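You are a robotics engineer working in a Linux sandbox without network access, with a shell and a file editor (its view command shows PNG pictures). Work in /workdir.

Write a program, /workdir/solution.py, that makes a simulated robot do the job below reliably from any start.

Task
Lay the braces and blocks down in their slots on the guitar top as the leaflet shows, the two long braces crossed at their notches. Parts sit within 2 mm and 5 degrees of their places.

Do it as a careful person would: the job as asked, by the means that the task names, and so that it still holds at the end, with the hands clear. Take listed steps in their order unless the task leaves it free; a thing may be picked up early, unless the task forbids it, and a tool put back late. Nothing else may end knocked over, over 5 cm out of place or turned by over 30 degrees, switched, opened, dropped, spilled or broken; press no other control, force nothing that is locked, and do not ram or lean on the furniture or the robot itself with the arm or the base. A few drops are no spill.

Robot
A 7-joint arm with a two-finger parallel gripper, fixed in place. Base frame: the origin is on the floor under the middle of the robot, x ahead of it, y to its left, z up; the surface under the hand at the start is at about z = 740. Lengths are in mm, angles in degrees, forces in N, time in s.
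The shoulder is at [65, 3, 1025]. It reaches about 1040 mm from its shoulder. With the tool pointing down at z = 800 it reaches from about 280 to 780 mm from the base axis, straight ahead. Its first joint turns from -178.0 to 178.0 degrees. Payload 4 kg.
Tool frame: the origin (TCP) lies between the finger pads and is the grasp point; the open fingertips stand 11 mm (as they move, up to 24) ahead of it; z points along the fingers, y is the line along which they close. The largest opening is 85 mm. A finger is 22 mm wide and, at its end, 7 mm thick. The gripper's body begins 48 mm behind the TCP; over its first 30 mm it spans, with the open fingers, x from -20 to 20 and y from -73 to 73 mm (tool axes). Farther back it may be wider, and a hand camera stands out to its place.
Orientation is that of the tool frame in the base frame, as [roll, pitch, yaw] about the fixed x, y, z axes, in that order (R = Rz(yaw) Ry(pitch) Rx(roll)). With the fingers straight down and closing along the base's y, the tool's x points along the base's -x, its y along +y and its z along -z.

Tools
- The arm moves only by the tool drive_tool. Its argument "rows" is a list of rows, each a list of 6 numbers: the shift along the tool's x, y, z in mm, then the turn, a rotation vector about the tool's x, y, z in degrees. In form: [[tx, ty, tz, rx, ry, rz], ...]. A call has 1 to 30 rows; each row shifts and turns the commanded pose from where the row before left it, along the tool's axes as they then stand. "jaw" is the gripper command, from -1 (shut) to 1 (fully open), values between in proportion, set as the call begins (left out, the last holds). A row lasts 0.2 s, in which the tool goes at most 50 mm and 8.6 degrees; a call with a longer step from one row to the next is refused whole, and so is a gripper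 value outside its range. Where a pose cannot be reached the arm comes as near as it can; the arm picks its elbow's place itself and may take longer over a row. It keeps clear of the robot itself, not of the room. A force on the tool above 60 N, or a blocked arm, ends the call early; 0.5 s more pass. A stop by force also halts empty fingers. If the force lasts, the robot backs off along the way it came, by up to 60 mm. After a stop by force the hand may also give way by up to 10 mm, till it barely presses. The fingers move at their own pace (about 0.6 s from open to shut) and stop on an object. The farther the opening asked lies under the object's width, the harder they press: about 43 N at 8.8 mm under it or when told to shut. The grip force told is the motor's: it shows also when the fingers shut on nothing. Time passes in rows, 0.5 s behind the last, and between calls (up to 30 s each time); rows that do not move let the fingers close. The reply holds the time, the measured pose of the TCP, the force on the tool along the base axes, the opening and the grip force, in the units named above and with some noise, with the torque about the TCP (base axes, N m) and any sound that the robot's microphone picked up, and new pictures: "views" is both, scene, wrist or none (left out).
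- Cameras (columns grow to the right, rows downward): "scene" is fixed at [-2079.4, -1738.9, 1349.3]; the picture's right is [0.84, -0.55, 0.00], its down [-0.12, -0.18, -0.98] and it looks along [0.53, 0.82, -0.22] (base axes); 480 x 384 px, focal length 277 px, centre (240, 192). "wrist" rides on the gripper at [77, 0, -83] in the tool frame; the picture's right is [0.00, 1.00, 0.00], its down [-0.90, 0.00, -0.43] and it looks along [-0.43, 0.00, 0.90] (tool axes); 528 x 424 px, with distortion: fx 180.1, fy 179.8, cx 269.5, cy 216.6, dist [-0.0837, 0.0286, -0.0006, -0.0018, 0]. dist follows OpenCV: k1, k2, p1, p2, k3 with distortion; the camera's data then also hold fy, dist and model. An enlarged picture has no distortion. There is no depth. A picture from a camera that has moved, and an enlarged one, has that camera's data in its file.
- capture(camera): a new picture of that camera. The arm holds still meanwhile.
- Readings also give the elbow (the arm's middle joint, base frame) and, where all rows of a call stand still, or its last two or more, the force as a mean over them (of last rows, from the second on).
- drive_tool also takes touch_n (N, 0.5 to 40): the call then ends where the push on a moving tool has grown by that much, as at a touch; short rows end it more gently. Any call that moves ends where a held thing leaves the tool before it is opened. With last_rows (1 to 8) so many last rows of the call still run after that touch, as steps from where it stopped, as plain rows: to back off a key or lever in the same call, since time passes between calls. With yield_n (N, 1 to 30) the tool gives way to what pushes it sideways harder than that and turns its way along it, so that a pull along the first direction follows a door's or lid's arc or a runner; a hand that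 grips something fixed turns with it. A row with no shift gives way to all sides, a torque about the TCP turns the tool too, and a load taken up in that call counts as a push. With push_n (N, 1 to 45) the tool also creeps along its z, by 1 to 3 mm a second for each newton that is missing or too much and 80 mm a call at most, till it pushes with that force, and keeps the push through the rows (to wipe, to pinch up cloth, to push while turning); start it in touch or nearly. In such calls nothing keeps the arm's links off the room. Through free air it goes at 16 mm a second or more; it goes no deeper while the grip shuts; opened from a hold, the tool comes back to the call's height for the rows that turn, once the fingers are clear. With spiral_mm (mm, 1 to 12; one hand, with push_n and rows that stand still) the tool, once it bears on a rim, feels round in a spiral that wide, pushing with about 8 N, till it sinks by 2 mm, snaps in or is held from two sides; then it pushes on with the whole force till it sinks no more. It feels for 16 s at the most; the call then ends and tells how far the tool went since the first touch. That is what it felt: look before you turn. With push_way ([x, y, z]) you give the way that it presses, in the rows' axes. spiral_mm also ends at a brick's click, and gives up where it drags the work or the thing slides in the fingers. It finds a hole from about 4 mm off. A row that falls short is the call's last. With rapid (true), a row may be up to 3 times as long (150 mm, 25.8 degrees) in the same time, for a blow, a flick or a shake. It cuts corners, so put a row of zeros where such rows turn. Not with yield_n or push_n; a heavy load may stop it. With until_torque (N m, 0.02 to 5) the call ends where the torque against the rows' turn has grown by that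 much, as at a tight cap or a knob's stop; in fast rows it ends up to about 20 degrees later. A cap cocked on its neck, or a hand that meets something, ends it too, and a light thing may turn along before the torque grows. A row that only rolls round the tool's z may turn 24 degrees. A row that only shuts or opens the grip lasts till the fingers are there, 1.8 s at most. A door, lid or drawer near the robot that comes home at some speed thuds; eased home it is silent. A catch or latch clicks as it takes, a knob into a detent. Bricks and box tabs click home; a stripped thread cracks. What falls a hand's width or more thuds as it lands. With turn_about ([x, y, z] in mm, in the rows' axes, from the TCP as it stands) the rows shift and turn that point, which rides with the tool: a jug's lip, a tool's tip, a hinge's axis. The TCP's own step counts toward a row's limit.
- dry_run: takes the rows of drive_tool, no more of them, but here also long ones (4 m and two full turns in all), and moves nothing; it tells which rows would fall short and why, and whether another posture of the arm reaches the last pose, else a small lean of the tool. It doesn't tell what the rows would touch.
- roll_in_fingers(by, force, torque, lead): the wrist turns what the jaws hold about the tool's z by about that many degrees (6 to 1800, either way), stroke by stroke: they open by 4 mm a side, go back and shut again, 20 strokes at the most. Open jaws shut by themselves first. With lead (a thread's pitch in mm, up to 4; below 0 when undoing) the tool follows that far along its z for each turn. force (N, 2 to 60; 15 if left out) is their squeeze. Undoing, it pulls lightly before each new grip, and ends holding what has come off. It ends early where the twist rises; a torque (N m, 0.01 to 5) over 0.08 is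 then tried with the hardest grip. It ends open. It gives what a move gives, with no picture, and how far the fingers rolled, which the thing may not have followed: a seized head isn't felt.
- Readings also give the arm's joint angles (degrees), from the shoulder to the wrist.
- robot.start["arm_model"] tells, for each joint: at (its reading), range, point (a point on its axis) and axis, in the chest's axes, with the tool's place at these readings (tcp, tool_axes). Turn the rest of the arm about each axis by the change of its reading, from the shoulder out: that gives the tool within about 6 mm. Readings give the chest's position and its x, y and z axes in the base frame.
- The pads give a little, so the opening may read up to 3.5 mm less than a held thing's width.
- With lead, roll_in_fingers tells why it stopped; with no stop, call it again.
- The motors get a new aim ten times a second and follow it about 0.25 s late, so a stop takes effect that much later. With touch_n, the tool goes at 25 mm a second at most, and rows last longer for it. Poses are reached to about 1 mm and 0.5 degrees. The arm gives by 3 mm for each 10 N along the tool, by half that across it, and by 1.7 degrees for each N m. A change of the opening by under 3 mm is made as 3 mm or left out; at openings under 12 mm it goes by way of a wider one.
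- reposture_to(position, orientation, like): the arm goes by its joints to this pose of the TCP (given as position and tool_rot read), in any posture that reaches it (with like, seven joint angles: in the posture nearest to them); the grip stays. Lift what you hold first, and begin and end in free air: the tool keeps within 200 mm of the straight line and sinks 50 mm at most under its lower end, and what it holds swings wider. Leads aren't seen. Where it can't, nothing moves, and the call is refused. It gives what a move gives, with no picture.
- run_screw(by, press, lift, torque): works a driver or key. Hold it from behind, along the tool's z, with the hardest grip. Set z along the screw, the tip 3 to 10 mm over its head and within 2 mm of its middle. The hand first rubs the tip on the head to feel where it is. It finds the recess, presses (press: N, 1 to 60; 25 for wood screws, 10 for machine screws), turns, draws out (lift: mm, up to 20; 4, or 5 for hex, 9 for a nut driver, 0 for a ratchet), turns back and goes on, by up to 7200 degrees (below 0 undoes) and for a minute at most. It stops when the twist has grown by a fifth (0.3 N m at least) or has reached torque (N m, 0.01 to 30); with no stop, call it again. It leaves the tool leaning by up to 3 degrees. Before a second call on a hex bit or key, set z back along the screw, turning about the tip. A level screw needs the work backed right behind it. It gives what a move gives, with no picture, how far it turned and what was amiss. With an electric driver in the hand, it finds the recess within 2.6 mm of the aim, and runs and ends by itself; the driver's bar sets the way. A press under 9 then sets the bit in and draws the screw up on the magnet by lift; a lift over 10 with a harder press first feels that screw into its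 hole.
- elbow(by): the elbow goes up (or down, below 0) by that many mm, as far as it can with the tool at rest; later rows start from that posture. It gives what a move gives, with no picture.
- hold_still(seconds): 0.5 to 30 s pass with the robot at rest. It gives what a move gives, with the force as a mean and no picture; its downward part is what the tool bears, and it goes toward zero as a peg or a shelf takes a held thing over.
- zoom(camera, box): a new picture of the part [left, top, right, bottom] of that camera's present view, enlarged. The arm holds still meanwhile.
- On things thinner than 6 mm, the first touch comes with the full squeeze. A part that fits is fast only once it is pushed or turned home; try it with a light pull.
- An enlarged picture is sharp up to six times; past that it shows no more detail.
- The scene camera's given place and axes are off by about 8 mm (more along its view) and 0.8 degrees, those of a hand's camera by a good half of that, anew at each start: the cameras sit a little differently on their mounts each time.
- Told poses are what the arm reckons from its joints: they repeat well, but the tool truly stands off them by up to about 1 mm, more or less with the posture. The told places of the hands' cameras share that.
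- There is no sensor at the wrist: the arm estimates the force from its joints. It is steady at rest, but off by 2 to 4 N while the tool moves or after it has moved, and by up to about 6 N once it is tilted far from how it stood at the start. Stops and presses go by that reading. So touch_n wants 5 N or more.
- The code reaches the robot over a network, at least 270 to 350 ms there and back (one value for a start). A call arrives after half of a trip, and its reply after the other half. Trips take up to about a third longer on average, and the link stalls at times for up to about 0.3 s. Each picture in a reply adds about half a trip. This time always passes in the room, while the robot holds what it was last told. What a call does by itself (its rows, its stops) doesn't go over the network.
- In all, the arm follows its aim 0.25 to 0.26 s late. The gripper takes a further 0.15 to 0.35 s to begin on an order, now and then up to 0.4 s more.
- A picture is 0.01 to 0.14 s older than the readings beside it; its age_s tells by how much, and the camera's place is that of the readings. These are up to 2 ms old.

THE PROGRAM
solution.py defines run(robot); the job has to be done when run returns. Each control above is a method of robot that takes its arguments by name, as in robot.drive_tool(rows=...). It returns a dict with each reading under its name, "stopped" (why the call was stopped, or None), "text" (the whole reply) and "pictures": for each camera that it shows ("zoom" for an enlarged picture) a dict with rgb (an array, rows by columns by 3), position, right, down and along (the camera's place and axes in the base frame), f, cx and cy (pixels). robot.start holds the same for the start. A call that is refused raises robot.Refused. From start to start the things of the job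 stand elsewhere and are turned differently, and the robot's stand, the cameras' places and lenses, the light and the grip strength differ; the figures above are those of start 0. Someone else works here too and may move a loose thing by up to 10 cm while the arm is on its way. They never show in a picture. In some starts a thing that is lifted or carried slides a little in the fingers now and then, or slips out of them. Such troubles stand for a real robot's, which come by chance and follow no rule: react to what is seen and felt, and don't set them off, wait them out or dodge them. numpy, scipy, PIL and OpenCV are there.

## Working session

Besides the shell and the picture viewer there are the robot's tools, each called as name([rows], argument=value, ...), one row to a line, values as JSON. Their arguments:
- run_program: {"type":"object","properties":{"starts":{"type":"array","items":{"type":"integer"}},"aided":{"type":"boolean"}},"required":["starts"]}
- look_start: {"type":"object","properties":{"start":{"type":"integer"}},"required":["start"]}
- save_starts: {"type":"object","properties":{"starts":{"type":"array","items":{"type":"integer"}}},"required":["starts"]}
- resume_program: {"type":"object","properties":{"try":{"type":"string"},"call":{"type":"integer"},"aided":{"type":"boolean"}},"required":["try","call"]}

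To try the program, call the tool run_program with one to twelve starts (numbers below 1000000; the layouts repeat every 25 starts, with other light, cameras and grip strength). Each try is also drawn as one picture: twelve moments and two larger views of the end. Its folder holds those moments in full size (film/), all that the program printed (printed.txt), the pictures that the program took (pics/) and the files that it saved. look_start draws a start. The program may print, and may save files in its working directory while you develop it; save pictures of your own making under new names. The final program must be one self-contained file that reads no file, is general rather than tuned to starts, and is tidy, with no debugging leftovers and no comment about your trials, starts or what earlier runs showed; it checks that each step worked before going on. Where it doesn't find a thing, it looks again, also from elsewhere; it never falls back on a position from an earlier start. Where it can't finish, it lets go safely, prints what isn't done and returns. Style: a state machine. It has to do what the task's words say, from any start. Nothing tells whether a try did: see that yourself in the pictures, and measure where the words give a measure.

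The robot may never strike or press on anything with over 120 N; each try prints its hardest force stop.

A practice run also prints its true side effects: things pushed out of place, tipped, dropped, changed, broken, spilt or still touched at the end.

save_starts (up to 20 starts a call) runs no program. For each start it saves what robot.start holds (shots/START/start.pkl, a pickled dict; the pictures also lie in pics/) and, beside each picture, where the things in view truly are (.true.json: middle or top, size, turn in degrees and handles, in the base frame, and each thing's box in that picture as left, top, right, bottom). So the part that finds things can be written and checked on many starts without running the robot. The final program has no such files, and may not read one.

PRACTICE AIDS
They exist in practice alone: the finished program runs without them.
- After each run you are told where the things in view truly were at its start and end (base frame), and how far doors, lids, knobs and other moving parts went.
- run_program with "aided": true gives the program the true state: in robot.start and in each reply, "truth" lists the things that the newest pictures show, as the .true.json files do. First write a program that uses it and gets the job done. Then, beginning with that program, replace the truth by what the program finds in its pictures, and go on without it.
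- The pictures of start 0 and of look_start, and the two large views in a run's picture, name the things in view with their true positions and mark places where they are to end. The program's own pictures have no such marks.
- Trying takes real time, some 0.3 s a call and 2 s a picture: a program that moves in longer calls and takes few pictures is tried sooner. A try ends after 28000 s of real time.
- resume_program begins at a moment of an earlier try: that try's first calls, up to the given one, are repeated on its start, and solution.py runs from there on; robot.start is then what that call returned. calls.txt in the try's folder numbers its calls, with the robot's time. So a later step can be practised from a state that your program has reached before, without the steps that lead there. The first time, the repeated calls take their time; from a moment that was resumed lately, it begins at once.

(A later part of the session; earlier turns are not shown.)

```bash
cd /workdir/dev; cat p4_scene.py
```

```text
# ------------------------------------------------------------------ what lies on the bench
CELL = 1.5
GRID = np.stack(np.meshgrid(np.arange(-330, 620, CELL), np.arange(-760, 760, CELL), indexing="ij"), -1)


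class Part:
    """A brace or block.  `doubt` names what is still to be looked at: its stance or its notch."""

    def __init__(self, kind, T, doubt=None):
        self.kind, self.pose, self.doubt = kind, T, doubt

    @property
    def shape(self):
        return SHAPES[self.kind]

    @property
    def middle(self):
        return apply(self.pose, (0, 0, self.shape.height / 2))

    @property
    def level(self):
        return np.abs(self.pose[2, :3]).max() > 0.995

    def solid(self):
        return apply(self.pose, self.shape.vertices)


def bare_bench(view):
    """The pixels that show the green bench."""
    green = (view.woodiness < -0.06) & (view.blueness < -0.02) & (view.brightness > 20)
    level = np.median(view.woodiness[green]) if green.mean() > 0.02 else -0.16
    return (view.woodiness < 0.25 * level + 0.01) & (view.woodiness < -0.02) & (view.blueness < 0)


def sound_hole(wider, height):
    x, y, radius = SOUND_HOLE
    return np.array([apply(pose((x, y, height), angle), (radius + wider, 0, 0)) for angle in range(0, 360, 10)])


@functools.lru_cache(maxsize=None)
def plain_map(own_slot):
    """The distance from the board's wood on a grid of millimetres round the board's middle."""
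    plain = np.ones((600, 600), np.uint8)
    polygons = [(BOARD_BOX[[0, 2, 6, 4]] * 1.02, 0), (MAT_POLYGON * 0.985, 1), (sound_hole(0, MAT_TOP), 0)]
    polygons += [(slot_outline(slot), 0) for slot in range(len(SLOTS)) if slot != own_slot]
    for points, value in polygons:
        cv2.fillPoly(plain, [np.rint((points[:, 1::-1] + 300) * 16).astype(np.int32)], value, cv2.LINE_8, 4)
    return cv2.distanceTransform(plain, cv2.DIST_L2, 3)


def match_footprint(worth, size):
    """The best place for a rectangle on a map of worths: score, cell, angle and the cells under it."""
    rows, cols = worth.shape
    spread, best = int(np.hypot(*size) / 2) + 1, (-np.inf, (0, 0), 0.0)
    if size[0] > 1.8 * np.hypot(rows, cols):
        return (*best, np.zeros(worth.shape, bool))

    def footprint(along_rows, along_cols, angle):
        offsets = np.stack(np.meshgrid(along_rows, along_cols, indexing="ij"), -1)
        return (np.abs(offsets @ pose(yaw=angle)[:2, :2]) <= size / 2).all(-1)

    steps = np.arange(-spread, spread + 1)
    for angle in np.arange(0, 180, min(10.0, 200 / size[0])):
        model = footprint(steps, steps, angle).astype(np.float32)
        match = cv2.filter2D(worth, -1, model * size.prod() / model.sum(), borderType=cv2.BORDER_CONSTANT)
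        _, score, _, (col, row) = cv2.minMaxLoc(cv2.blur(match, (3, 3)))
        best = max(best, (score, (row, col), angle))
    score, (row, col), angle = best
    return (*best, footprint(np.arange(rows) - row, np.arange(cols) - col, angle))


def poses_in_lump(shape, points):
    """Rough poses of a part that fills about the space of these points."""
    middle = points.mean(0)
    if shape.length > 3 * max(shape.width, shape.height):
        axis = np.linalg.eigh(np.cov(points.T))[1][:, -1]
        middle = middle + axis * np.percentile((points - middle) @ axis, [2, 98]).mean()
        yaw, pitch = np.degrees([np.arctan2(axis[1], axis[0]), -np.arcsin(axis[2])])
        angles = [(yaw, pitch, roll) for roll in range(0, 360 if shape.scalloped else 180, 45)]
    else:
        angles = [(yaw, *tilt) for yaw in range(0, 180, 30) for tilt in ((0, 0), (0, 45), (0, 90), (0, 135), (90, 0))]
    return [pose(middle, *turn) @ pose((0, 0, -shape.height / 2)) for turn in angles]


class Scene:
    """The board and its hue, the bench's bounds in the board frame, the leaflet and the parts."""

    def __init__(self, board):
        self.board, self.level = board, board[2, 3]
        self.bounds = self.leaflet = self.rest = self.hue = None
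        self.loose, self.laid = [], {}

    def parts(self, *without):
        return [p for p in self.loose + list(self.laid.values()) if p not in without]

    def missing(self):
        """The kinds of which a part is neither laid nor known on the bench; long braces count alike."""
        def tally(kinds):
            return collections.Counter(LOWER if kind == UPPER else kind for kind in kinds)

        return sorted(tally(slot[0] for slot in SLOTS) - tally(part.kind for part in self.parts()))

    def fixtures(self):
        solids = [apply(self.board, BOARD_BOX)]
        solids += [apply(self.board, np.vstack([bout, bout * (1, 1, 0)])) for bout in MAT_BOUTS]
        solids += [] if self.leaflet is None else [apply(self.leaflet, LEAFLET)]
        return solids

    def rest_bars(self):
        return [] if self.rest is None else [apply(self.rest, bar) for bar in REST_BARS]

    def covered(self, view, *without, margin=2.0):
        """The pixels that the fingers, the plate's rest or known parts take up."""
        mask = view.paint([] if PLATE in self.missing() else self.rest_bars(), grow=2)
        for part in without:
            mask &= ~view.paint_part(part.kind, part.pose)
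        mask |= view.fingers(margin)
        for part in self.parts(*without):
            if view.faces(part.solid()):
                mask |= view.paint_part(part.kind, part.pose, grow=2)
        return mask

    def off_bench(self, view, solids):
        """The pixels that show these solids, or what lies beyond the bench."""
        mask = view.paint([solid for solid in solids if view.faces(solid)], grow=2)
        at = apply(inv(self.board), view.on_level(self.level))[:, :2]
        return mask | ~((at > self.bounds[0] + 3) & (at < self.bounds[1] - 3)).all(1).reshape(mask.shape)

    def on_board(self, points):
        return (np.abs(apply(inv(self.board), points)[..., :2] - (0, BOARD_SHIFT)) < np.array(BOARD_HALF) - 3).all(-1).any()

    def on_bench(self, points, margin):
        return (apply(inv(self.board), points)[:, :2] > self.bounds[0] + margin).all()

    def lies_flat(self, part):
        """Whether the part lies on the bench with one of its faces."""
        return part.level and part.solid()[:, 2].min() < self.level + 2

    def pale(self, view):
        """The pixels that may look like light wood: the guitar top's, and the board's edge."""
        def flat(polygons, grow=0):
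            return view.paint(faces=[apply(self.board, polygon) for polygon in polygons], grow=grow)

        low = BOARD_TOP / MAT_TOP
        edge = flat([MAT_POLYGON * (1.075, 1.04, height) for height in (low, 1)], 2)
        edge &= ~flat([MAT_POLYGON * (0.985, 0.99, 1)])
        edge |= view.paint(self.fixtures()[:1], grow=3) & ~flat([BOARD_BOX[[1, 3, 7, 5]] * (0.975, 0.985, 1)])
        hole = flat([sound_hole(1.5, MAT_TOP)], 1) & ~(flat([sound_hole(-6, BOARD_TOP)]) & flat([sound_hole(-6, MAT_TOP)]))
        return edge | hole | flat([slot_outline(slot, SLOT_PLAY, SLOT_DEPTH) for slot in range(len(SLOTS))], 1)

    def plain(self, points, own_slot=None):
        """How far points at the mat's height keep off any wood of the board, in mm."""
        cells = np.rint(apply(inv(self.board), points)[:, :2] + 300).astype(int).clip(0, 599)
        return plain_map(own_slot)[cells[:, 0], cells[:, 1]]

    def wooden(self, view, own_slot=None):
        """The pixels in which wood of the board may show, against which a part does not stand out."""
        return (self.plain(view.on_level(self.level + MAT_TOP), own_slot) < 1.5).reshape(view.warm.shape)

    # -------------------------------------------------------------- the fixed things
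    def votes(self, views, masks, height, cells=GRID):
        """For each cell of the grid at this height, how many views have it in their masks."""
        points = apply(self.board, np.dstack([cells, np.full(cells.shape[:2], height)]))
        counts = np.zeros((len(masks[0]),) + cells.shape[:2], np.uint8)
        for view, own in zip(views, masks):
            pixels = view.project(points).astype(np.float32)
            for count, mask in zip(counts, own):
                count += cv2.remap(mask.astype(np.uint8), pixels, None, cv2.INTER_NEAREST)
        return counts

    def map_bench(self, views):
        """Find the board's hue, the bench's edges and the leaflet."""
        self.hue = np.median(np.concatenate([
            view.hue[view.paint(self.fixtures()[:1]) & ~view.paint(self.fixtures()[1:3], grow=4) & ~view.fingers()]
            for view in views]))
        masks = [(bare_bench(view) & ~view.fingers(), ~view.fingers()) for view in views]
        green, seen = self.votes(views, masks, 0.0)
        bare = cv2.morphologyEx((green > 0).astype(np.uint8), cv2.MORPH_OPEN, np.ones((7, 7), np.uint8)) > 0
        spans = [np.flatnonzero(bare.sum(1 - axis) > 60)[[0, -1]] for axis in (0, 1)]
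        self.bounds = np.array([GRID[i, j] for i, j in zip(*spans)])
        within = ((GRID > self.bounds[0]) & (GRID < self.bounds[1])).all(-1) & (GRID[..., 0] > BOARD_HALF[0] + 5)
        taken = np.where(within & (seen > 0), np.where(bare, -1.0, 1.0), 0.0).astype(np.float32)
        size, best = int(560 / CELL), (0.0, None)
        local = (np.stack(np.meshgrid(*[np.arange(size)] * 2, indexing="ij"), -1) - size // 2) * CELL
        for angle in np.arange(-30, 30.1, 1.0):
            x, y = np.moveaxis(local @ pose(yaw=angle)[:2, :2], -1, 0)
            depth = np.minimum(x + LEAFLET_HALF[0], LEAFLET_HALF[1] - np.abs(y))
            model = (np.sign(depth) * (np.abs(depth) < 20) * (x < 40)).astype(np.float32)
            match = cv2.filter2D(taken, -1, model, borderType=cv2.BORDER_CONSTANT) / np.abs(model).sum()
            _, score, _, (col, row) = cv2.minMaxLoc(match)
            if score > max(best[0], 0.5):
                best = score, self.board @ pose((*GRID[row, col], 0), angle)
        self.leaflet = best[1]

    # -------------------------------------------------------------- the parts
    def evidence(self, view, *without):
        """The view, where it can tell nothing, where it shows wood and where the bare bench."""
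        unknown = self.covered(view, *without) | self.off_bench(view, self.fixtures())
        bare = bare_bench(view)
        return view, unknown, ~unknown & ~bare & (view.warm > 0), ~unknown & bare

    def evidence_by_hue(self, view, dark, *without):
        """The like for a dark or a light part that may lie anywhere, also on the template."""
        brown = view.paint(self.fixtures()[:1], grow=3) & ~view.paint(faces=[apply(self.board, MAT_POLYGON)])
        brown |= view.paint([apply(self.board, sound_hole(1.5, MAT_TOP))], grow=1)
        tinted = view.hue > self.hue + 0.07 * brown if dark else view.hue < self.hue - 0.06
        tinted = ndimage.binary_opening(tinted & (view.yellow > 0.08 * view.brightness + 3) & ~bare_bench(view), np.ones((3, 3)))
        hidden = self.covered(view, *without) | self.off_bench(view, self.fixtures()[3:] + self.rest_bars())
        unknown = hidden if dark else hidden | self.pale(view)
        return view.showing(tinted), unknown, tinted & ~unknown, ~ndimage.binary_dilation(tinted) & ~hidden

    def settled(self, kind, T):
        """T, raised as far as the part would else be sunk into the mat."""
        points = apply(T, SHAPES[kind].points)
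        within = (np.abs(apply(inv(self.board), points)[:, :2]) < BOARD_HALF).all(1)
        lowest = points[within & (self.plain(points) > 2), 2].min(initial=np.inf)
        return raised(T, np.clip(self.level + MAT_TOP - lowest, 0, 3))

    def rested(self, kind, T):
        """Whether a part at T is the bridge plate on its rest."""
        return kind == PLATE and T[2, 3] > self.level + 5 and T[2, 2] > 0.995 and not self.on_board(T[:3, 3])

    def judge(self, evidence, kind, T, reaches=(5, 3, 1.5), askew=False):
        """Fit a loose part: its pose, the area of wood that it explains, and its truth (0 to 1)."""
        shape = SHAPES[kind]
        evidence = [e for e in evidence if e[0].inside(e[0].project(apply(T, shape.points[::9]))).any()]
        on_rest = self.rested(kind, T) and PLATE in self.missing()

        def bars(view, T):
            return view.paint([apply(raised(T, -REST_HEIGHT), bar) for bar in REST_BARS] if on_rest else [])

        up = np.abs(T[2, :3]) > 0.8
        sights = [(view, unknown | bars(view, T) & ~view.paint_part(kind, T)) for view, unknown, _, _ in evidence]
        T, share = fit_part(sights, kind, T, np.where(np.r_[~up, up] | askew, 8, FIXED), reaches)
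        right = wrong = 0.0
        for view, _, wood, bare in evidence:
            mask = view.paint_part(kind, T) | bars(view, T)
            area = (np.linalg.norm(T[:3, 3] - view.eye) / view.focal[0]) ** 2
            right, wrong = right + area * (mask & wood).sum(), wrong + area * (mask & bare).sum()
        return T, (right - wrong) * (0.5 + share), min(share + 0.3, 1.0) * right / (right + wrong + 1e-6)

    def restings(self, fallen):
        """The ways in which the missing parts may rest: kind, pose over the bench, size."""
        for kind in self.missing():
            shape, turns = SHAPES[kind], [np.eye(4)]
            if fallen:
                turns += [pose(roll=roll) for roll in ((90, -90, 180) if shape.scalloped else (90,))]
                turns += [pose(pitch=90)] if "block" in kind else []
            for turn in turns:
                low, high = np.sort(apply(turn, shape.corners[[0, -1]]), 0)
                yield kind, shifted(turn, -np.r_[(low + high)[:2] / 2, low[2]]), high - low
            if kind == PLATE:
                yield kind, pose((0, 0, REST_HEIGHT)), shape.size + (0, 0, REST_HEIGHT)

    def guesses(self, views, masks, window, patch, fallen):
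        """The parts and poses whose footprints fit into a patch of the grid, the fullest first."""
        cells, found = GRID[window], []
        wood, bare, dark = self.votes(views, masks, 3.0, cells)
        for kind, resting, size in self.restings(fallen):
            clear = bare + (0 if SHAPES[kind].scalloped else self.votes(views, masks, size[2] - 2, cells)[1])
            worth = np.where(clear > 0, -1.0, 1.0 * patch).astype(np.float32)
            score, cell, angle, under = match_footprint(worth, size[:2] / CELL)
            if score > 0.35 * size[:2].prod() / CELL ** 2 and (dark[under].sum() > 0.4 * wood[under].sum()) == SHAPES[kind].dark:
                found.append((score, kind, self.board @ pose((*cells[cell], 0), angle) @ resting))
        found.sort(key=lambda guess: -guess[0])
        return [(kind, T) for score, kind, T in found if score > 0.3 * found[0][0]]

    def drop_moved(self, views):
        """Forget the loose parts whose places these views show without them."""
        for part in list(self.loose):
            points = apply(part.pose, part.shape.points[::5])
            showing = [view for view in views if view.faces(points) and view.inside(view.project(points), 8).mean() > 0.3]
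            evidence = [self.evidence(view, part) for view in showing]
            if any((~view.lookup(unknown, view.project(points))).mean() > 0.3 for view, unknown, _, _ in evidence):
                T, _, truth = self.judge(evidence, part.kind, part.pose, reaches=(2, 1.5))
                if truth < 0.75 or np.linalg.norm(T[:3, 3] - part.pose[:3, 3]) > 3:
                    self.loose.remove(part)

    def find_parts(self, views, fallen, close=False):
        """Add the missing parts that explain the wood in these views.  They may have `fallen` over."""
        while self.missing():
            evidence, fits = [self.evidence(view) for view in views], []
            masks = [(wood, cv2.erode(bare.astype(np.uint8), np.ones((2, 2), np.uint8)), wood & (view.hue > self.hue))
                     for view, _, wood, bare in evidence]
            wood, bare, _ = self.votes(views, masks, 3.0)
            _, labels, stats, _ = cv2.connectedComponentsWithStats(((wood > 0) & (bare == 0)).astype(np.uint8))
            for label in np.flatnonzero(stats[1:, 4] * CELL ** 2 > 80) + 1:
                left, top, width, height = stats[label, :4]
                window = np.s_[max(top - 8, 0):top + height + 8, max(left - 8, 0):left + width + 8]
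                fits += self.best_fit(evidence, self.guesses(views, masks, window, labels[window] == label, fallen), fallen)
            if not fits:
                break
            for kind, T, _, _ in sorted(fits, key=lambda fit: -fit[3]):
                if kind in self.missing():
                    self.add(kind, T, "stance" if fallen and not close else None)

    def best_fit(self, evidence, guesses, fallen):
        """The fit that explains most, as a list of one or none.  A fallen part may lean on something."""
        fits = sorted(((kind, *self.judge(evidence, kind, T)) for kind, T in guesses), key=lambda fit: -fit[2])
        if fallen and fits and fits[0][3] < (0.8 if fits[0][0] == PLATE else 0.95):
            for kind, T, _, _ in fits[:3]:
                T, area, truth = self.judge(evidence, kind, T, (6, 4, 3, 1.5), askew=True)
                if -2 < apply(T, SHAPES[kind].vertices)[:, 2].min() - self.level < 20:
                    fits.append((kind, T, area / 1.15, truth))
        return sorted((fit for fit in fits if fit[3] > 0.7), key=lambda fit: -fit[2])[:1]

    def add(self, kind, T, doubt):
        if T[2, 2] < 0 and not SHAPES[kind].scalloped:
            T = T @ pose((0, 0, SHAPES[kind].height), roll=180)
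        self.loose.append(Part(kind, T, doubt or ("notch" if kind == LOWER and T[2, 2] > 0.995 else None)))
        if self.rested(kind, T) and (self.rest is None or np.linalg.norm(self.rest[:2, 3] - T[:2, 3]) > 25):
            self.rest = pose((*T[:2, 3], self.level), heading(T))

    # -------------------------------------------------------------- parts that have gone astray
    def hull(self, evidence, heights, cells, least):
        """The points, and their labels, of lumps that `least` views show as wood and none as bare."""
        masks = [(wood, bare) for _, _, wood, bare in evidence]
        counts = np.array([self.votes([e[0] for e in evidence], masks, height, cells) for height in heights])
        solid = (counts[:, 0] >= least) & (counts[:, 1] == 0)
        layer, row, col = np.nonzero(solid)
        labels = ndimage.label(solid, np.ones((3, 3, 3)))[0][solid]
        return np.c_[cells[row, col], np.asarray(heights)[layer]], labels

    def traces(self, views):
        """Where these views show wood of a missing part's colour: that colour and a place, the plainest first."""
        found = []
        for dark in {SHAPES[kind].dark for kind in self.missing()}:
            points, labels = self.hull([self.evidence_by_hue(view, dark) for view in views], range(3, 46, 6), GRID, 3)
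            found += [(size, dark, apply(self.board, points[labels == label].mean(0)))
                      for label, size in enumerate(np.bincount(labels)) if size > 12]
        return [(dark, place) for _, dark, place in sorted(found, key=lambda trace: -trace[0])]

    def find_stray(self, views, dark, place, guesses):
        """Add the missing part that lies, in whatever pose, at this place.  Tells whether there is one."""
        kinds = [kind for kind in self.missing() if SHAPES[kind].dark == dark]
        evidence = [self.evidence_by_hue(view, dark) for view in views]
        reach = max((0.75 * SHAPES[kind].length + 25 for kind in kinds), default=0)
        low, high = np.clip((apply(inv(self.board), place)[:2] - GRID[0, 0] + [[-reach], [reach]]) / CELL, 0, None).astype(int)
        points, labels = self.hull(evidence, np.arange(1, 90, 2.0), GRID[low[0]:high[0] + 1, low[1]:high[1] + 1], 2)
        sizes = np.bincount(labels, minlength=1)
        if sizes.max() > 30:
            big = sizes[labels] > 0.15 * sizes.max()
            points, labels = apply(self.board, points[big]), labels[big]
            nearest = labels == labels[np.linalg.norm(points - place, axis=1).argmin()]
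            lumps = [points] if nearest.all() else [points, points[nearest]]
            guesses = guesses + [(kind, T) for kind in kinds for lump in lumps for T in poses_in_lump(SHAPES[kind], lump)]
        fits = [(kind, *self.judge(evidence, kind, T, (9, 6, 4), askew=True)) for kind, T in guesses if kind in kinds]
        fits = [(kind, *self.judge(evidence, kind, T, (4, 3, 2, 1.5), askew=True))
                for kind, T, _, _ in sorted(fits, key=lambda fit: -fit[2])[:4]]
        log('   strays', sizes.max(), [(k[:5], round(a), round(t, 2)) for k, _, a, t in fits])
        fits = [fit for fit in fits if fit[3] > 0.7 and fit[2] > 0.4 * SHAPES[fit[0]].length * SHAPES[fit[0]].width]
        if fits:
            kind, T, _, _ = max(fits, key=lambda fit: fit[2])
            self.add(kind, self.settled(kind, T), None)
        return bool(fits)
```

```bash
cd /workdir/dev; cat p5_plan.py
```

```text
# ------------------------------------------------------------------ room for the hand
ABOVE, HOVER, MOST_LEAN = 70.0, 32.0, 68.0
ROLL_FROM, ROLL_ROOM, ROLL_GRIP, PINNING = 31.0, 82.0, 1.5, (6.0, 3.0)
PAD = np.array([(x, 0, -z) for x in np.arange(-10.5, 11) for z in np.arange(0.25, 24, 0.5)])


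def skin(points, step):
    """Points about `step` apart on the hull of these points."""
    found = []
    for a, b, c in points[ConvexHull(points).simplices]:
        count = int(max(np.linalg.norm(b - a), np.linalg.norm(c - a), np.linalg.norm(c - b)) / step) + 1
        weights = np.array([(i, j, count - i - j) for i in range(count + 1) for j in range(count + 1 - i)])
        found.append(weights @ np.array([a, b, c]) / count)
    found = np.vstack([points] + found)
    return np.vstack([points, found[np.unique(np.floor(found / step), axis=0, return_index=True)[1]]])


@functools.lru_cache(maxsize=None)
def hand_points(opening):
    body, *fingers = finger_solids(opening)
    housing = [corners((-42, -45, -330), (42, 45, -78)), corners((40, -45, -125), (102, 45, -68))]
    return np.vstack([skin(solid, step) for solid, step in
                      zip([body] + fingers + housing, (10, 3, 4, 6, 3, 4, 6, 25, 12))])


class Room:
    """The scene's solids, for asking how far points keep off them."""

    def __init__(self, scene, *without, mat=True):
        self.scene = scene
        solids = [s for i, s in enumerate(scene.fixtures()) if mat or i not in (1, 2)]
        solids += scene.rest_bars() + [part.solid() for part in scene.parts(*without)]
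        self.solids = [(s.min(0) - 30, s.max(0) + 30, np.unique(ConvexHull(s).equations.round(5), axis=0))
                       for s in solids]
        self.to_board = inv(scene.board)

    def clearance(self, points):
        """The least distance to a solid or a wall, 30 at the most."""
        least = min(30.0, *(self.scene.bounds[1] - apply(self.to_board, points)[:, :2].max(0)))
        lowest, highest = points.min(0), points.max(0)
        for low, high, planes in self.solids:
            if (lowest < high).all() and (highest > low).all():
                near = points[((points > low) & (points < high)).all(1)]
                least = (near @ planes[:, :3].T + planes[:, 3]).max(1).min(initial=least)
        return least

    def around_hand(self, T, opening):
        return self.clearance(apply(T, hand_points(round(opening))))


# ------------------------------------------------------------------ ways to take and lay a part
# `lean` and `roll` are those of the hand as it sets the part down.
Grasp = collections.namedtuple("Grasp", "tool opening width lean roll purpose")
Stroke = collections.namedtuple("Stroke", "start end arc result")
LAY, MOVE, TURN = "lay in its slot", "move into the open", "turn onto its foot"


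def seatings(kind, T):
    """The poses in which a part of this kind is as good as at T."""
    shape = SHAPES[kind]
    step = 360 if kind in (LOWER, UPPER) else 90 if shape.length == shape.width else 180
    return [T @ pose(yaw=turn) for turn in range(0, 360, step)]


def stance(part):
    """A frame under the part's middle with z upwards, and the part's axes along its x, y and z."""
    turn = part.pose[:3, :3]
    up = int(np.abs(turn[2]).argmax())
    axes = [axis for axis in range(3) if axis != up] + [up]
    frame = np.eye(4)
    frame[:3, 0], frame[:3, 2] = turn[:, axes[0]], turn[:, up] * np.sign(turn[2, up])
    frame[:3, 1] = np.cross(frame[:3, 2], frame[:3, 0])
    frame[:3, 3] = part.middle - frame[:3, 2] * part.shape.size[up] / 2
    return frame, axes


def cross_section(part, frame):
    """The frame moved under the part's cross-section there, its width, and the height of its lower shoulder."""
    points = apply(inv(frame) @ part.pose, part.shape.points)
    _, y, z = points[np.abs(points[:, 0]) < np.abs(points[:, 0]).min() + 5].T
    middle = (y.min() + y.max()) / 2
    top = min(z[y <= middle].max(), z[y >= middle].max())
    return frame @ pose((0, middle, z.min())), np.ptp(y), top - z.min()


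def rights(part, frame):
    """Whether a quarter turn that brings the frame's x upwards gets the part nearer to its foot."""
    before, after = part.pose[2, 2], frame[:3, 0] @ part.pose[:3, 2]
    return after > before + 0.5 if part.shape.scalloped else abs(after) > 0.5


def within(zone, points):
    """Whether any of the points lies in the box whose half axes are those of the frame `zone`."""
    return (np.abs(apply(inv(zone), points)) < 1).all(1).any()


def needs_rolling(part):
    """Whether it is one of the longer braces and lies on its side."""
    return part.shape.scalloped and part.shape.length > 70 and abs(part.pose[2, 1]) > 0.95


class Planner:
    """Chooses grasps, ways and places that the arm reaches and that touch nothing."""

    def __init__(self, arm, scene):
        self.arm, self.scene = arm, scene
        self.failed, self.kept_free = [], None

    def workable(self, T):
        return self.arm.reaches(T, 1) and self.arm.reaches(raised(T, ABOVE), 1)

    def laying(self, part, held, seat, width, room=None):
        """The best seat for a part that is held so, with its cost; None if the hand does not fit."""
        room, options = room or Room(self.scene, part, mat=False), []
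        for T in seatings(part.kind, seat):
            tool = T @ inv(held)
            lowest = apply(tool, hand_points(round(width)))[:, 2].min() - self.scene.level
            if tool[2, 2] < -0.85 and lowest > SLOT_FLOOR + 0.4 and self.workable(tool):
                gap = room.around_hand(tool, width + RELEASE)
                if gap > 0.5:
                    spin = self.arm.joints(tool)[2]
                    options.append((3 * max(0, 3.5 - gap) + max(0, MAT_TOP - lowest) + (spin / 110) ** 2, T))
        return min(options, key=lambda option: option[0], default=None)

    def holds(self, part, purpose, daring):
        """Ways to hold the part, as (cost, frame, width, top, tips' height, lean, roll, skew)."""
        frame, axes = stance(part)
        frame = pose((*part.middle[:2], part.solid()[:, 2].min()), heading(frame))
        shape, height = part.shape, part.shape.size[axes[2]]
        for turn in (0, 180, 90, 270):
            along, across = axes[:2] if turn % 180 == 0 else axes[1::-1]
            span, width = shape.size[[along, across]]
            if width > 70 or (shape.scalloped and axes[2] == 2 and across == 0):
                continue
            best, best_lean, reach, side = 0.0, 0, max(span / 2 - 8, 5), frame @ pose(yaw=turn)
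            if purpose == LAY:
                lows = {max(SLOT_DEPTH + 0.7, height - d) if height > 5 else 1.0
                        for d in (min(0.62 * height, 19), 0.42 * height, 4.0)}
                best, reach = 42.0 if span > 250 else 0.0, 25 if span > 100 else 0.15 * span
                tilts = [(lean, 0, 0) for lean in (0, 6, -6, 12, -12, 18, 24)
                         if abs(lean) < 2.2 * height and (across == 1 or span == width)]
            elif purpose == TURN:
                lows, best, best_lean, reach = {max(1.0, height - 20)}, max(0.0, 9.5 - span / 2), MOST_LEAN - 90, 1
                tilts = [(lean, 0, 0) for lean in (0, -11, -22) if rights(part, side)
                         and -lean < 3.5 * (height - 7) + 1 and MOST_LEAN - lean > np.degrees(np.arctan2(span, height)) + 10]
            else:
                reach = max(shape.rise[0, 0] - FINGER_HALF, 1) if shape.scalloped and across == 2 else reach
                tilts = list(itertools.product((0, 10, -10, 20, -20, 30, 40), (0, 7, -7, 14, -14), (0, 20, -20, 35, -35)))
                tilts = tilts if daring else [(0, 0, 0), (10, 0, 0), (-10, 0, 0)]
            for offset in best + reach * np.array([0, 0.3, -0.3, 0.6, -0.6, 1, -1]):
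                at, top = side @ pose((offset, 0, 0)), height if axes[2] != 2 or along else shape.top(offset)
                if purpose == MOVE:
                    at, width, top = cross_section(part, at)
                    over_mat = self.scene.level + MAT_TOP + 1.0 - at[2, 3]
                    lows = {max(1.0, low) for low in (top - 22, 0.45 * top, top - 4, over_mat) if low < top - 1.5}
                for low, (lean, roll, skew) in itertools.product(lows, tilts):
                    overlap = top - low - (width + 11) * abs(np.sin(np.radians(roll)))
                    if overlap > (2.5 if purpose != MOVE or roll else 1.5 if daring else 2.9 + abs(lean) / 10):
                        cost = (3 * abs(offset - best) / reach + 5 * (low - min(lows)) / height + 12 * max(0, 2.5 - overlap)
                                + ((lean - best_lean) / 10) ** 2 + (roll / 4) ** 2 + (skew / 9) ** 2)
                        yield cost, at, width, top, low, lean, roll, skew

    def grasp(self, part, purpose, seat=None, daring=False):
        """The cost of the best grasp for this purpose, and the grasp; None if there is no room for one.

        Slanting and shallow grasps are for `daring` moves, and for parts that do not lie flat on the bench.
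        """
        room, at_slot, best = Room(self.scene, part), Room(self.scene, part, mat=False), (np.inf, None)
        holds = self.holds(part, purpose, daring or not self.scene.lies_flat(part))
        for cost, frame, width, top, low, lean, roll, skew in sorted(holds, key=lambda hold: hold[0]):
            if cost >= best[0]:
                break
            tool = hand((0, 0, 0), skew, lean, roll) @ pose((0, 0, -tip_length(width)))
            if not self.arm.reaches(frame @ raised(tool, low), -15):
                continue
            span = width / np.cos(np.radians(skew)) + 2 * FINGER_HALF * abs(np.tan(np.radians(skew)))
            for play in (6.0, 3.5, 2.0):
                opening = max(span + 2 * play, 12.0)
                lowest = min(apply(tool, hand_points(round(o)))[:, 2].min() for o in (width, min(opening, 85)))
                T = raised(tool, low - lowest)
                pad = apply(T, PAD + (0, 0, tip_length(width)))
                T = frame @ shifted(T, -np.r_[pad[pad[:, 2] < top].mean(0)[:2], 0])
                fits = opening <= 85 and apply(T, hand_points(round(width)))[:, 2].min() > self.scene.level + 0.5
                gap = room.around_hand(T, opening) if fits and self.workable(T) else -1
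                gap = min(gap, room.around_hand(T, width) + 1) if gap > 0.7 and purpose == MOVE else gap
                total = cost + 2.5 * max(0, 4 - gap) + (6 - play) + (self.arm.joints(T)[2] / 110) ** 2
                total += 8 * sum(np.linalg.norm((T - other)[:3] * (30, 0, 30, 1)) < 8 for other in self.failed)
                if gap > 0.7 and total < best[0]:
                    laying = self.laying(part, inv(T) @ part.pose, seat, width, at_slot) if purpose == LAY else (0,)
                    if laying is not None and total + laying[0] < best[0]:
                        best = total + laying[0], Grasp(T, opening, width, MOST_LEAN if purpose == TURN else lean, roll / 2, purpose)
        return best

    def hover(self, part, held, seat):
        """The hand's pose beside the slot in which the camera has the part against plain ground."""
        room, options = Room(self.scene, part), []
        seen = part.shape.points[apply(held, part.shape.points)[:, 0] > -FINGER_HALF]
        ahead = apply(held, seen)[:, 0]
        for along, side, aside in itertools.product((0, 8, -8, 16, -16), (1, -1), (10, 16, 22, 28)):
            T = raised(seat, HOVER) @ pose((along, side * (part.shape.width + aside), 0))
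            tool, points = T @ inv(held), apply(T, seen)
            eye = apply(tool, CAMERA_PLACE)
            behind = eye + (points - eye) * (self.scene.level + MAT_TOP - eye[2]) / (points[:, 2:] - eye[2])
            plain = np.minimum(self.scene.plain(behind), 5.0)
            if self.arm.reaches(tool) and room.clearance(points) > 8:
                worth = 2 * plain[ahead > ahead.max() - 2].mean() + plain.mean()
                options.append((worth - (abs(along) + aside) / 20, tool))
        return max(options, key=lambda option: option[0], default=(0, raised(seat, ABOVE) @ inv(held)))[1]

    def on_rim(self, part, held, seat, width):
        """Where the part is to rest on the mat first, a little aside."""
        level = raised(seat, SLOT_DEPTH)
        room = Room(self.scene, part, mat=False)

        def worth(T):
            gaps = room.around_hand(T @ inv(held), width), room.clearance(apply(raised(T, -0.2), part.shape.points))
            return min(*gaps, 2.5) - np.linalg.norm(T[:2, 3] - self.scene.board[:2, 3]) / 20

        return max((level @ pose((0, aside, 0)) for aside in (2.6, -2.6)), key=worth)

    def walls(self, lengths):
        """Frames at the foot of the board's side edges, that far from a corner, x pointing outwards."""
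        return [self.scene.board @ pose((end * (BOARD_HALF[0] - length), BOARD_SHIFT + side * BOARD_HALF[1], 0), 90 * side)
                for length, end, side in itertools.product(lengths, (1, -1), (1, -1))]

    def rolling_places(self, part):
        """The zones by the board in which the part may be rolled up, each with the loose parts in the way."""
        scene, half, found = self.scene, part.shape.length / 2, []
        room = Room(scene, *scene.loose)
        for wall in self.walls((45, 80, 115, 150)):
            line = apply(wall, np.linspace((ROLL_FROM, -half, 4), (ROLL_FROM, half, 4), 30))
            tools = [wall @ hand((x, 0, tip_length(0)), turn) for x, turn in ((ROLL_FROM + 26, 0), (ROLL_FROM, 90), (ROLL_FROM, -90))]
            if (scene.on_bench(line, 28) and room.clearance(line) > 23
                    and all(self.workable(T) and room.around_hand(T, 20) > 3 for T in tools)):
                zone = wall @ np.diag([ROLL_ROOM, half + 17, 1000, 1])
                found.append((zone, [p for p in scene.loose if p is not part and within(zone, apply(p.pose, p.shape.points))]))
        return sorted(found, key=lambda place: len(place[1]))

    def places(self, part, held, grasp):
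        """The hand's poses, but for their height, for setting the part down, with margins; the best first."""
        scene, here, options = self.scene, self.arm.tool, []
        lying = Part(part.kind, hand((0, 0, 0), 0, grasp.lean, grasp.roll) @ held)
        if needs_rolling(lying):
            facing = np.degrees(np.arctan2(lying.pose[1, 2], lying.pose[0, 2]))
            for zone in (zone for zone, in_the_way in self.rolling_places(part) if not in_the_way):
                tool = hand((0, 0, 0), heading(zone) - facing, grasp.lean, grasp.roll)
                yield shifted(tool, apply(zone, (ROLL_FROM / ROLL_ROOM, 0, 0)) - Part(part.kind, tool @ held).middle), 12
        for x, y, turn in itertools.product(range(-140, 400, 30), range(-540, 541, 30), range(-120, 121, 30)):
            tool = hand(apply(scene.board, (x, y, 0)), heading(scene.board) + turn, grasp.lean, grasp.roll)
            if 370 < np.linalg.norm((tool[:3, 3] - self.arm.shoulder)[:2]) < 660 and abs(y) > BOARD_HALF[1] + 30:
                outwards = (tool @ held)[:3, 2] @ scene.board[:3, 0]
                options.append((np.linalg.norm((tool - here)[:2, 3]) + abs(wrap(hand_angles(tool)[0] - hand_angles(here)[0]))
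                                - 300 * outwards + 2 * max(0, abs(turn) - 90), tool))
        options.sort(key=lambda option: option[0])
        for margin, (_, tool) in itertools.product((29, 15, 8), options):
            if self.kept_free is None or not within(self.kept_free, apply(tool @ held, part.shape.points[::3])):
                yield tool, margin

    def free_place(self, part, held, grasp, avoid):
        """The hand's pose for setting the part down: in the open, or by the board if it is to be rolled up."""
        room, scene = Room(self.scene, part), self.scene
        points = apply(held, part.shape.points[::3])
        solid = np.vstack([apply(held, part.shape.vertices), hand_points(round(grasp.width))])
        for tool, margin in self.places(part, held, grasp):
            tool = raised(tool, scene.level - apply(tool, solid)[:, 2].min())
            if (self.workable(tool) and all(np.linalg.norm((tool[:3, 3] - other)[:2]) > 70 for other in avoid)
                    and scene.on_bench(apply(tool, points), 25)
                    and room.clearance(apply(tool, points)) > margin
                    and room.around_hand(tool, min(grasp.width + RELEASE, 85)) > margin / 8
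                    and self.route(raised(tool, 25), part, points) is not None):
                return tool
        return None

    def best_stroke(self, part, options):
        """Of (worth, stroke) pairs, the best one that the shut hand has room for."""
        room, good = Room(self.scene, part), []
        for worth, stroke in options:
            gaps = [room.around_hand(T, 0) for T in stroke[:2]]
            if min(gaps) > 0.6 and all(self.workable(T) for T in stroke[:2]):
                good.append((worth + 3 * min(gaps[0], 5) - abs(self.arm.joints(stroke.start)[2]) / 100, stroke))
        return max(good, key=lambda option: option[0], default=(0, None))[1]

    def drag(self, part):
        """A pull on the part's top that brings it to where the fingers fit round it."""
        room, (frame, axes), steps = Room(self.scene, part), stance(part), []
        frame, width, _ = cross_section(part, pose(part.middle, heading(frame)))
        points = apply(raised(part.pose, 1.5), part.shape.points)
        local, length = apply(inv(frame) @ part.pose, part.shape.points), part.shape.size[axes[0]]
        grips = [frame @ hand((x * length, 0, tip_length(width) + 1.5), 0) for x in (0, 0.25, -0.25)]
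        for angle, way in itertools.product(range(0, 360, 45), (14, 22, 32, 48, 70)):
            step = (frame @ pose(yaw=angle))[:3, 0] * way
            free = min(room.clearance(points + step * share) for share in (0.25, 0.5, 0.75, 1))
            if self.scene.on_bench(points + step, 5) and free > min(room.clearance(points), 1) - 0.5:
                gap = max(room.around_hand(shifted(T, step), min(width + 10, 85)) - 2 * (T is not grips[0]) for T in grips)
                steps += [(3 * min(gap, 8) - way / 8, step)] if gap > 1 else []
        options = []
        for (worth, step), x, y, turn in itertools.product(sorted(steps, key=lambda option: -option[0])[:4],
                                                           (0, 0.2 * length, -0.2 * length), range(-9, 10, 2), range(0, 360, 90)):
            if abs(y) < width / 2 + 4:
                top, across = local[np.abs(local[:, 0] - x) < FINGER_HALF, 2].max(), step @ frame[:3, 1]
                behind = (FINGER_HALF if turn % 180 else FINGER_THICK) - y * np.sign(across) - width / 2
                may_topple = abs(across) > 1 and top > 1.3 * width and behind < 1.5
                start = frame @ hand((x, y, top + tip_length(0)), turn)
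                options.append((worth - abs(x) / 8 - abs(y) - 20 * may_topple,
                                Stroke(start, raised(shifted(start, step), -3), [], shifted(part.pose, 0.8 * step))))
        return self.best_stroke(part, options)

    def tipping(self, part):
        """A push that brings a fallen part nearer to its foot."""
        frame, axes = stance(part)
        width, height = part.shape.size[axes[1:]]
        strokes = self.rolling if width > height else self.toppling
        sides = [side for side in (frame @ pose(yaw=yaw) for yaw in (90, 270)) if rights(part, side)]
        return self.best_stroke(part, ((0, stroke) for side in sides for stroke in strokes(part, side, width, height)))

    def toppling(self, part, side, width, height):
        """Strokes that press on the far edge of a part that stands tall, and draw it over."""
        fallen = apply(side @ pose((-width / 2, 0, 0), pitch=-90) @ pose((width / 2, 0, 0)) @ inv(side), part.solid())
        swept = np.vstack([fallen - by * side[:3, 0] for by in (0, 8)])
        if Room(self.scene, part).clearance(skin(swept, 4) + (0, 0, 1)) > 2 and self.scene.on_bench(swept, 8):
            angles, hold = np.radians(np.arange(0, 49, 6)), min(3.0, width / 2)
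            arc = [(hold * (cos - 1) - height * sin, 0, hold * sin + height * (cos - 1))
                   for sin, cos in zip(np.sin(angles), np.cos(angles))]
            for turn in (0, 180):
                start = side @ hand((hold - width / 2 - FINGER_HALF, 0, height + tip_length(0)), turn)
                yield Stroke(start, raised(start, -1.5), np.array(arc) @ side[:3, :3].T, shifted(part.pose, -height * side[:3, 0]))

    def rolling(self, part, side, width, height):
        """Pushes from this side that pin a flat part to the board, lift it and roll it over the edge."""
        for wall in self.walls((BOARD_HALF[0],)):
            out, along, _ = apply(inv(wall), side[:3, 3])
            if wall[:3, 0] @ side[:3, 0] > 0.96 and -2 < out - width / 2 < 35 and abs(along) < BOARD_HALF[0] - 30:
                edge, angles = wall @ pose((0, along, 0)), np.radians(np.arange(0, 91, 15))
                near, high, tip = width - PINNING[0], width - PINNING[1], tip_length(0)
                way = [(near, 0, z) for z in np.linspace(ROLL_GRIP, BOARD_TOP, 4)[:-1]]
                way += [(near * cos, 0, BOARD_TOP + high * sin) for sin, cos in zip(np.sin(angles), np.cos(angles))]
                way += [(x, 0, BOARD_TOP + high) for x in (-3.5, -7)]
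                upright = edge @ pose((-9, 0, BOARD_TOP), pitch=-90) @ pose((width / 2, 0, -height / 2)) @ inv(side)
                for turn in (0, 180):
                    yield Stroke(edge @ hand((out + width / 2 + FINGER_HALF + 8, 0, tip), turn),
                                 edge @ hand((near + FINGER_HALF, 0, tip + ROLL_GRIP), turn),
                                 (np.array(way) - way[0]) @ edge[:3, :3].T, upright @ part.pose)

    def route(self, goal, carried=None, points=None, opening=None):
        """Goals that take the hand, and the points that it carries, up, across and down to `goal`."""
        room, here = Room(self.scene, carried), self.arm.tool
        body = np.vstack([hand_points(round(opening or self.arm.opening))] + ([] if points is None else [points]))

        def lifted(T, height):
            return raised(T, max(0.0, self.scene.level + height - apply(T, body)[:, 2].min()))

        def drawn_in(T, by):
            return shifted(T, -by * self.scene.board[:3, 0])

        best = (-np.inf, None)
        for back, height in itertools.product((0, 80, 160), (48, 66, 110)):
            ends = [lifted(here, height), lifted(goal, height)]
            vias = [drawn_in(T, min(back, max(0.0, apply(room.to_board, T[:3, 3])[0]))) for T in ends]
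            goals = [ends[0]] + (vias if back else []) + [ends[1]]
            poses = self.arm.path(goals[1:], 22.0, goals[0], 4.0)
            if all(self.arm.reaches(T, -6) for T in poses):
                gap = min(room.clearance(apply(T, body)) for T in poses)
                if gap > best[0]:
                    best = gap, goals + [goal]
                if gap > 14:
                    break
        at_ends = min(room.clearance(apply(lifted(T, 48), body)) for T in (here, goal))
        return best[1] if best[0] > np.clip(at_ends - 1.5, 0, 3) else None
```

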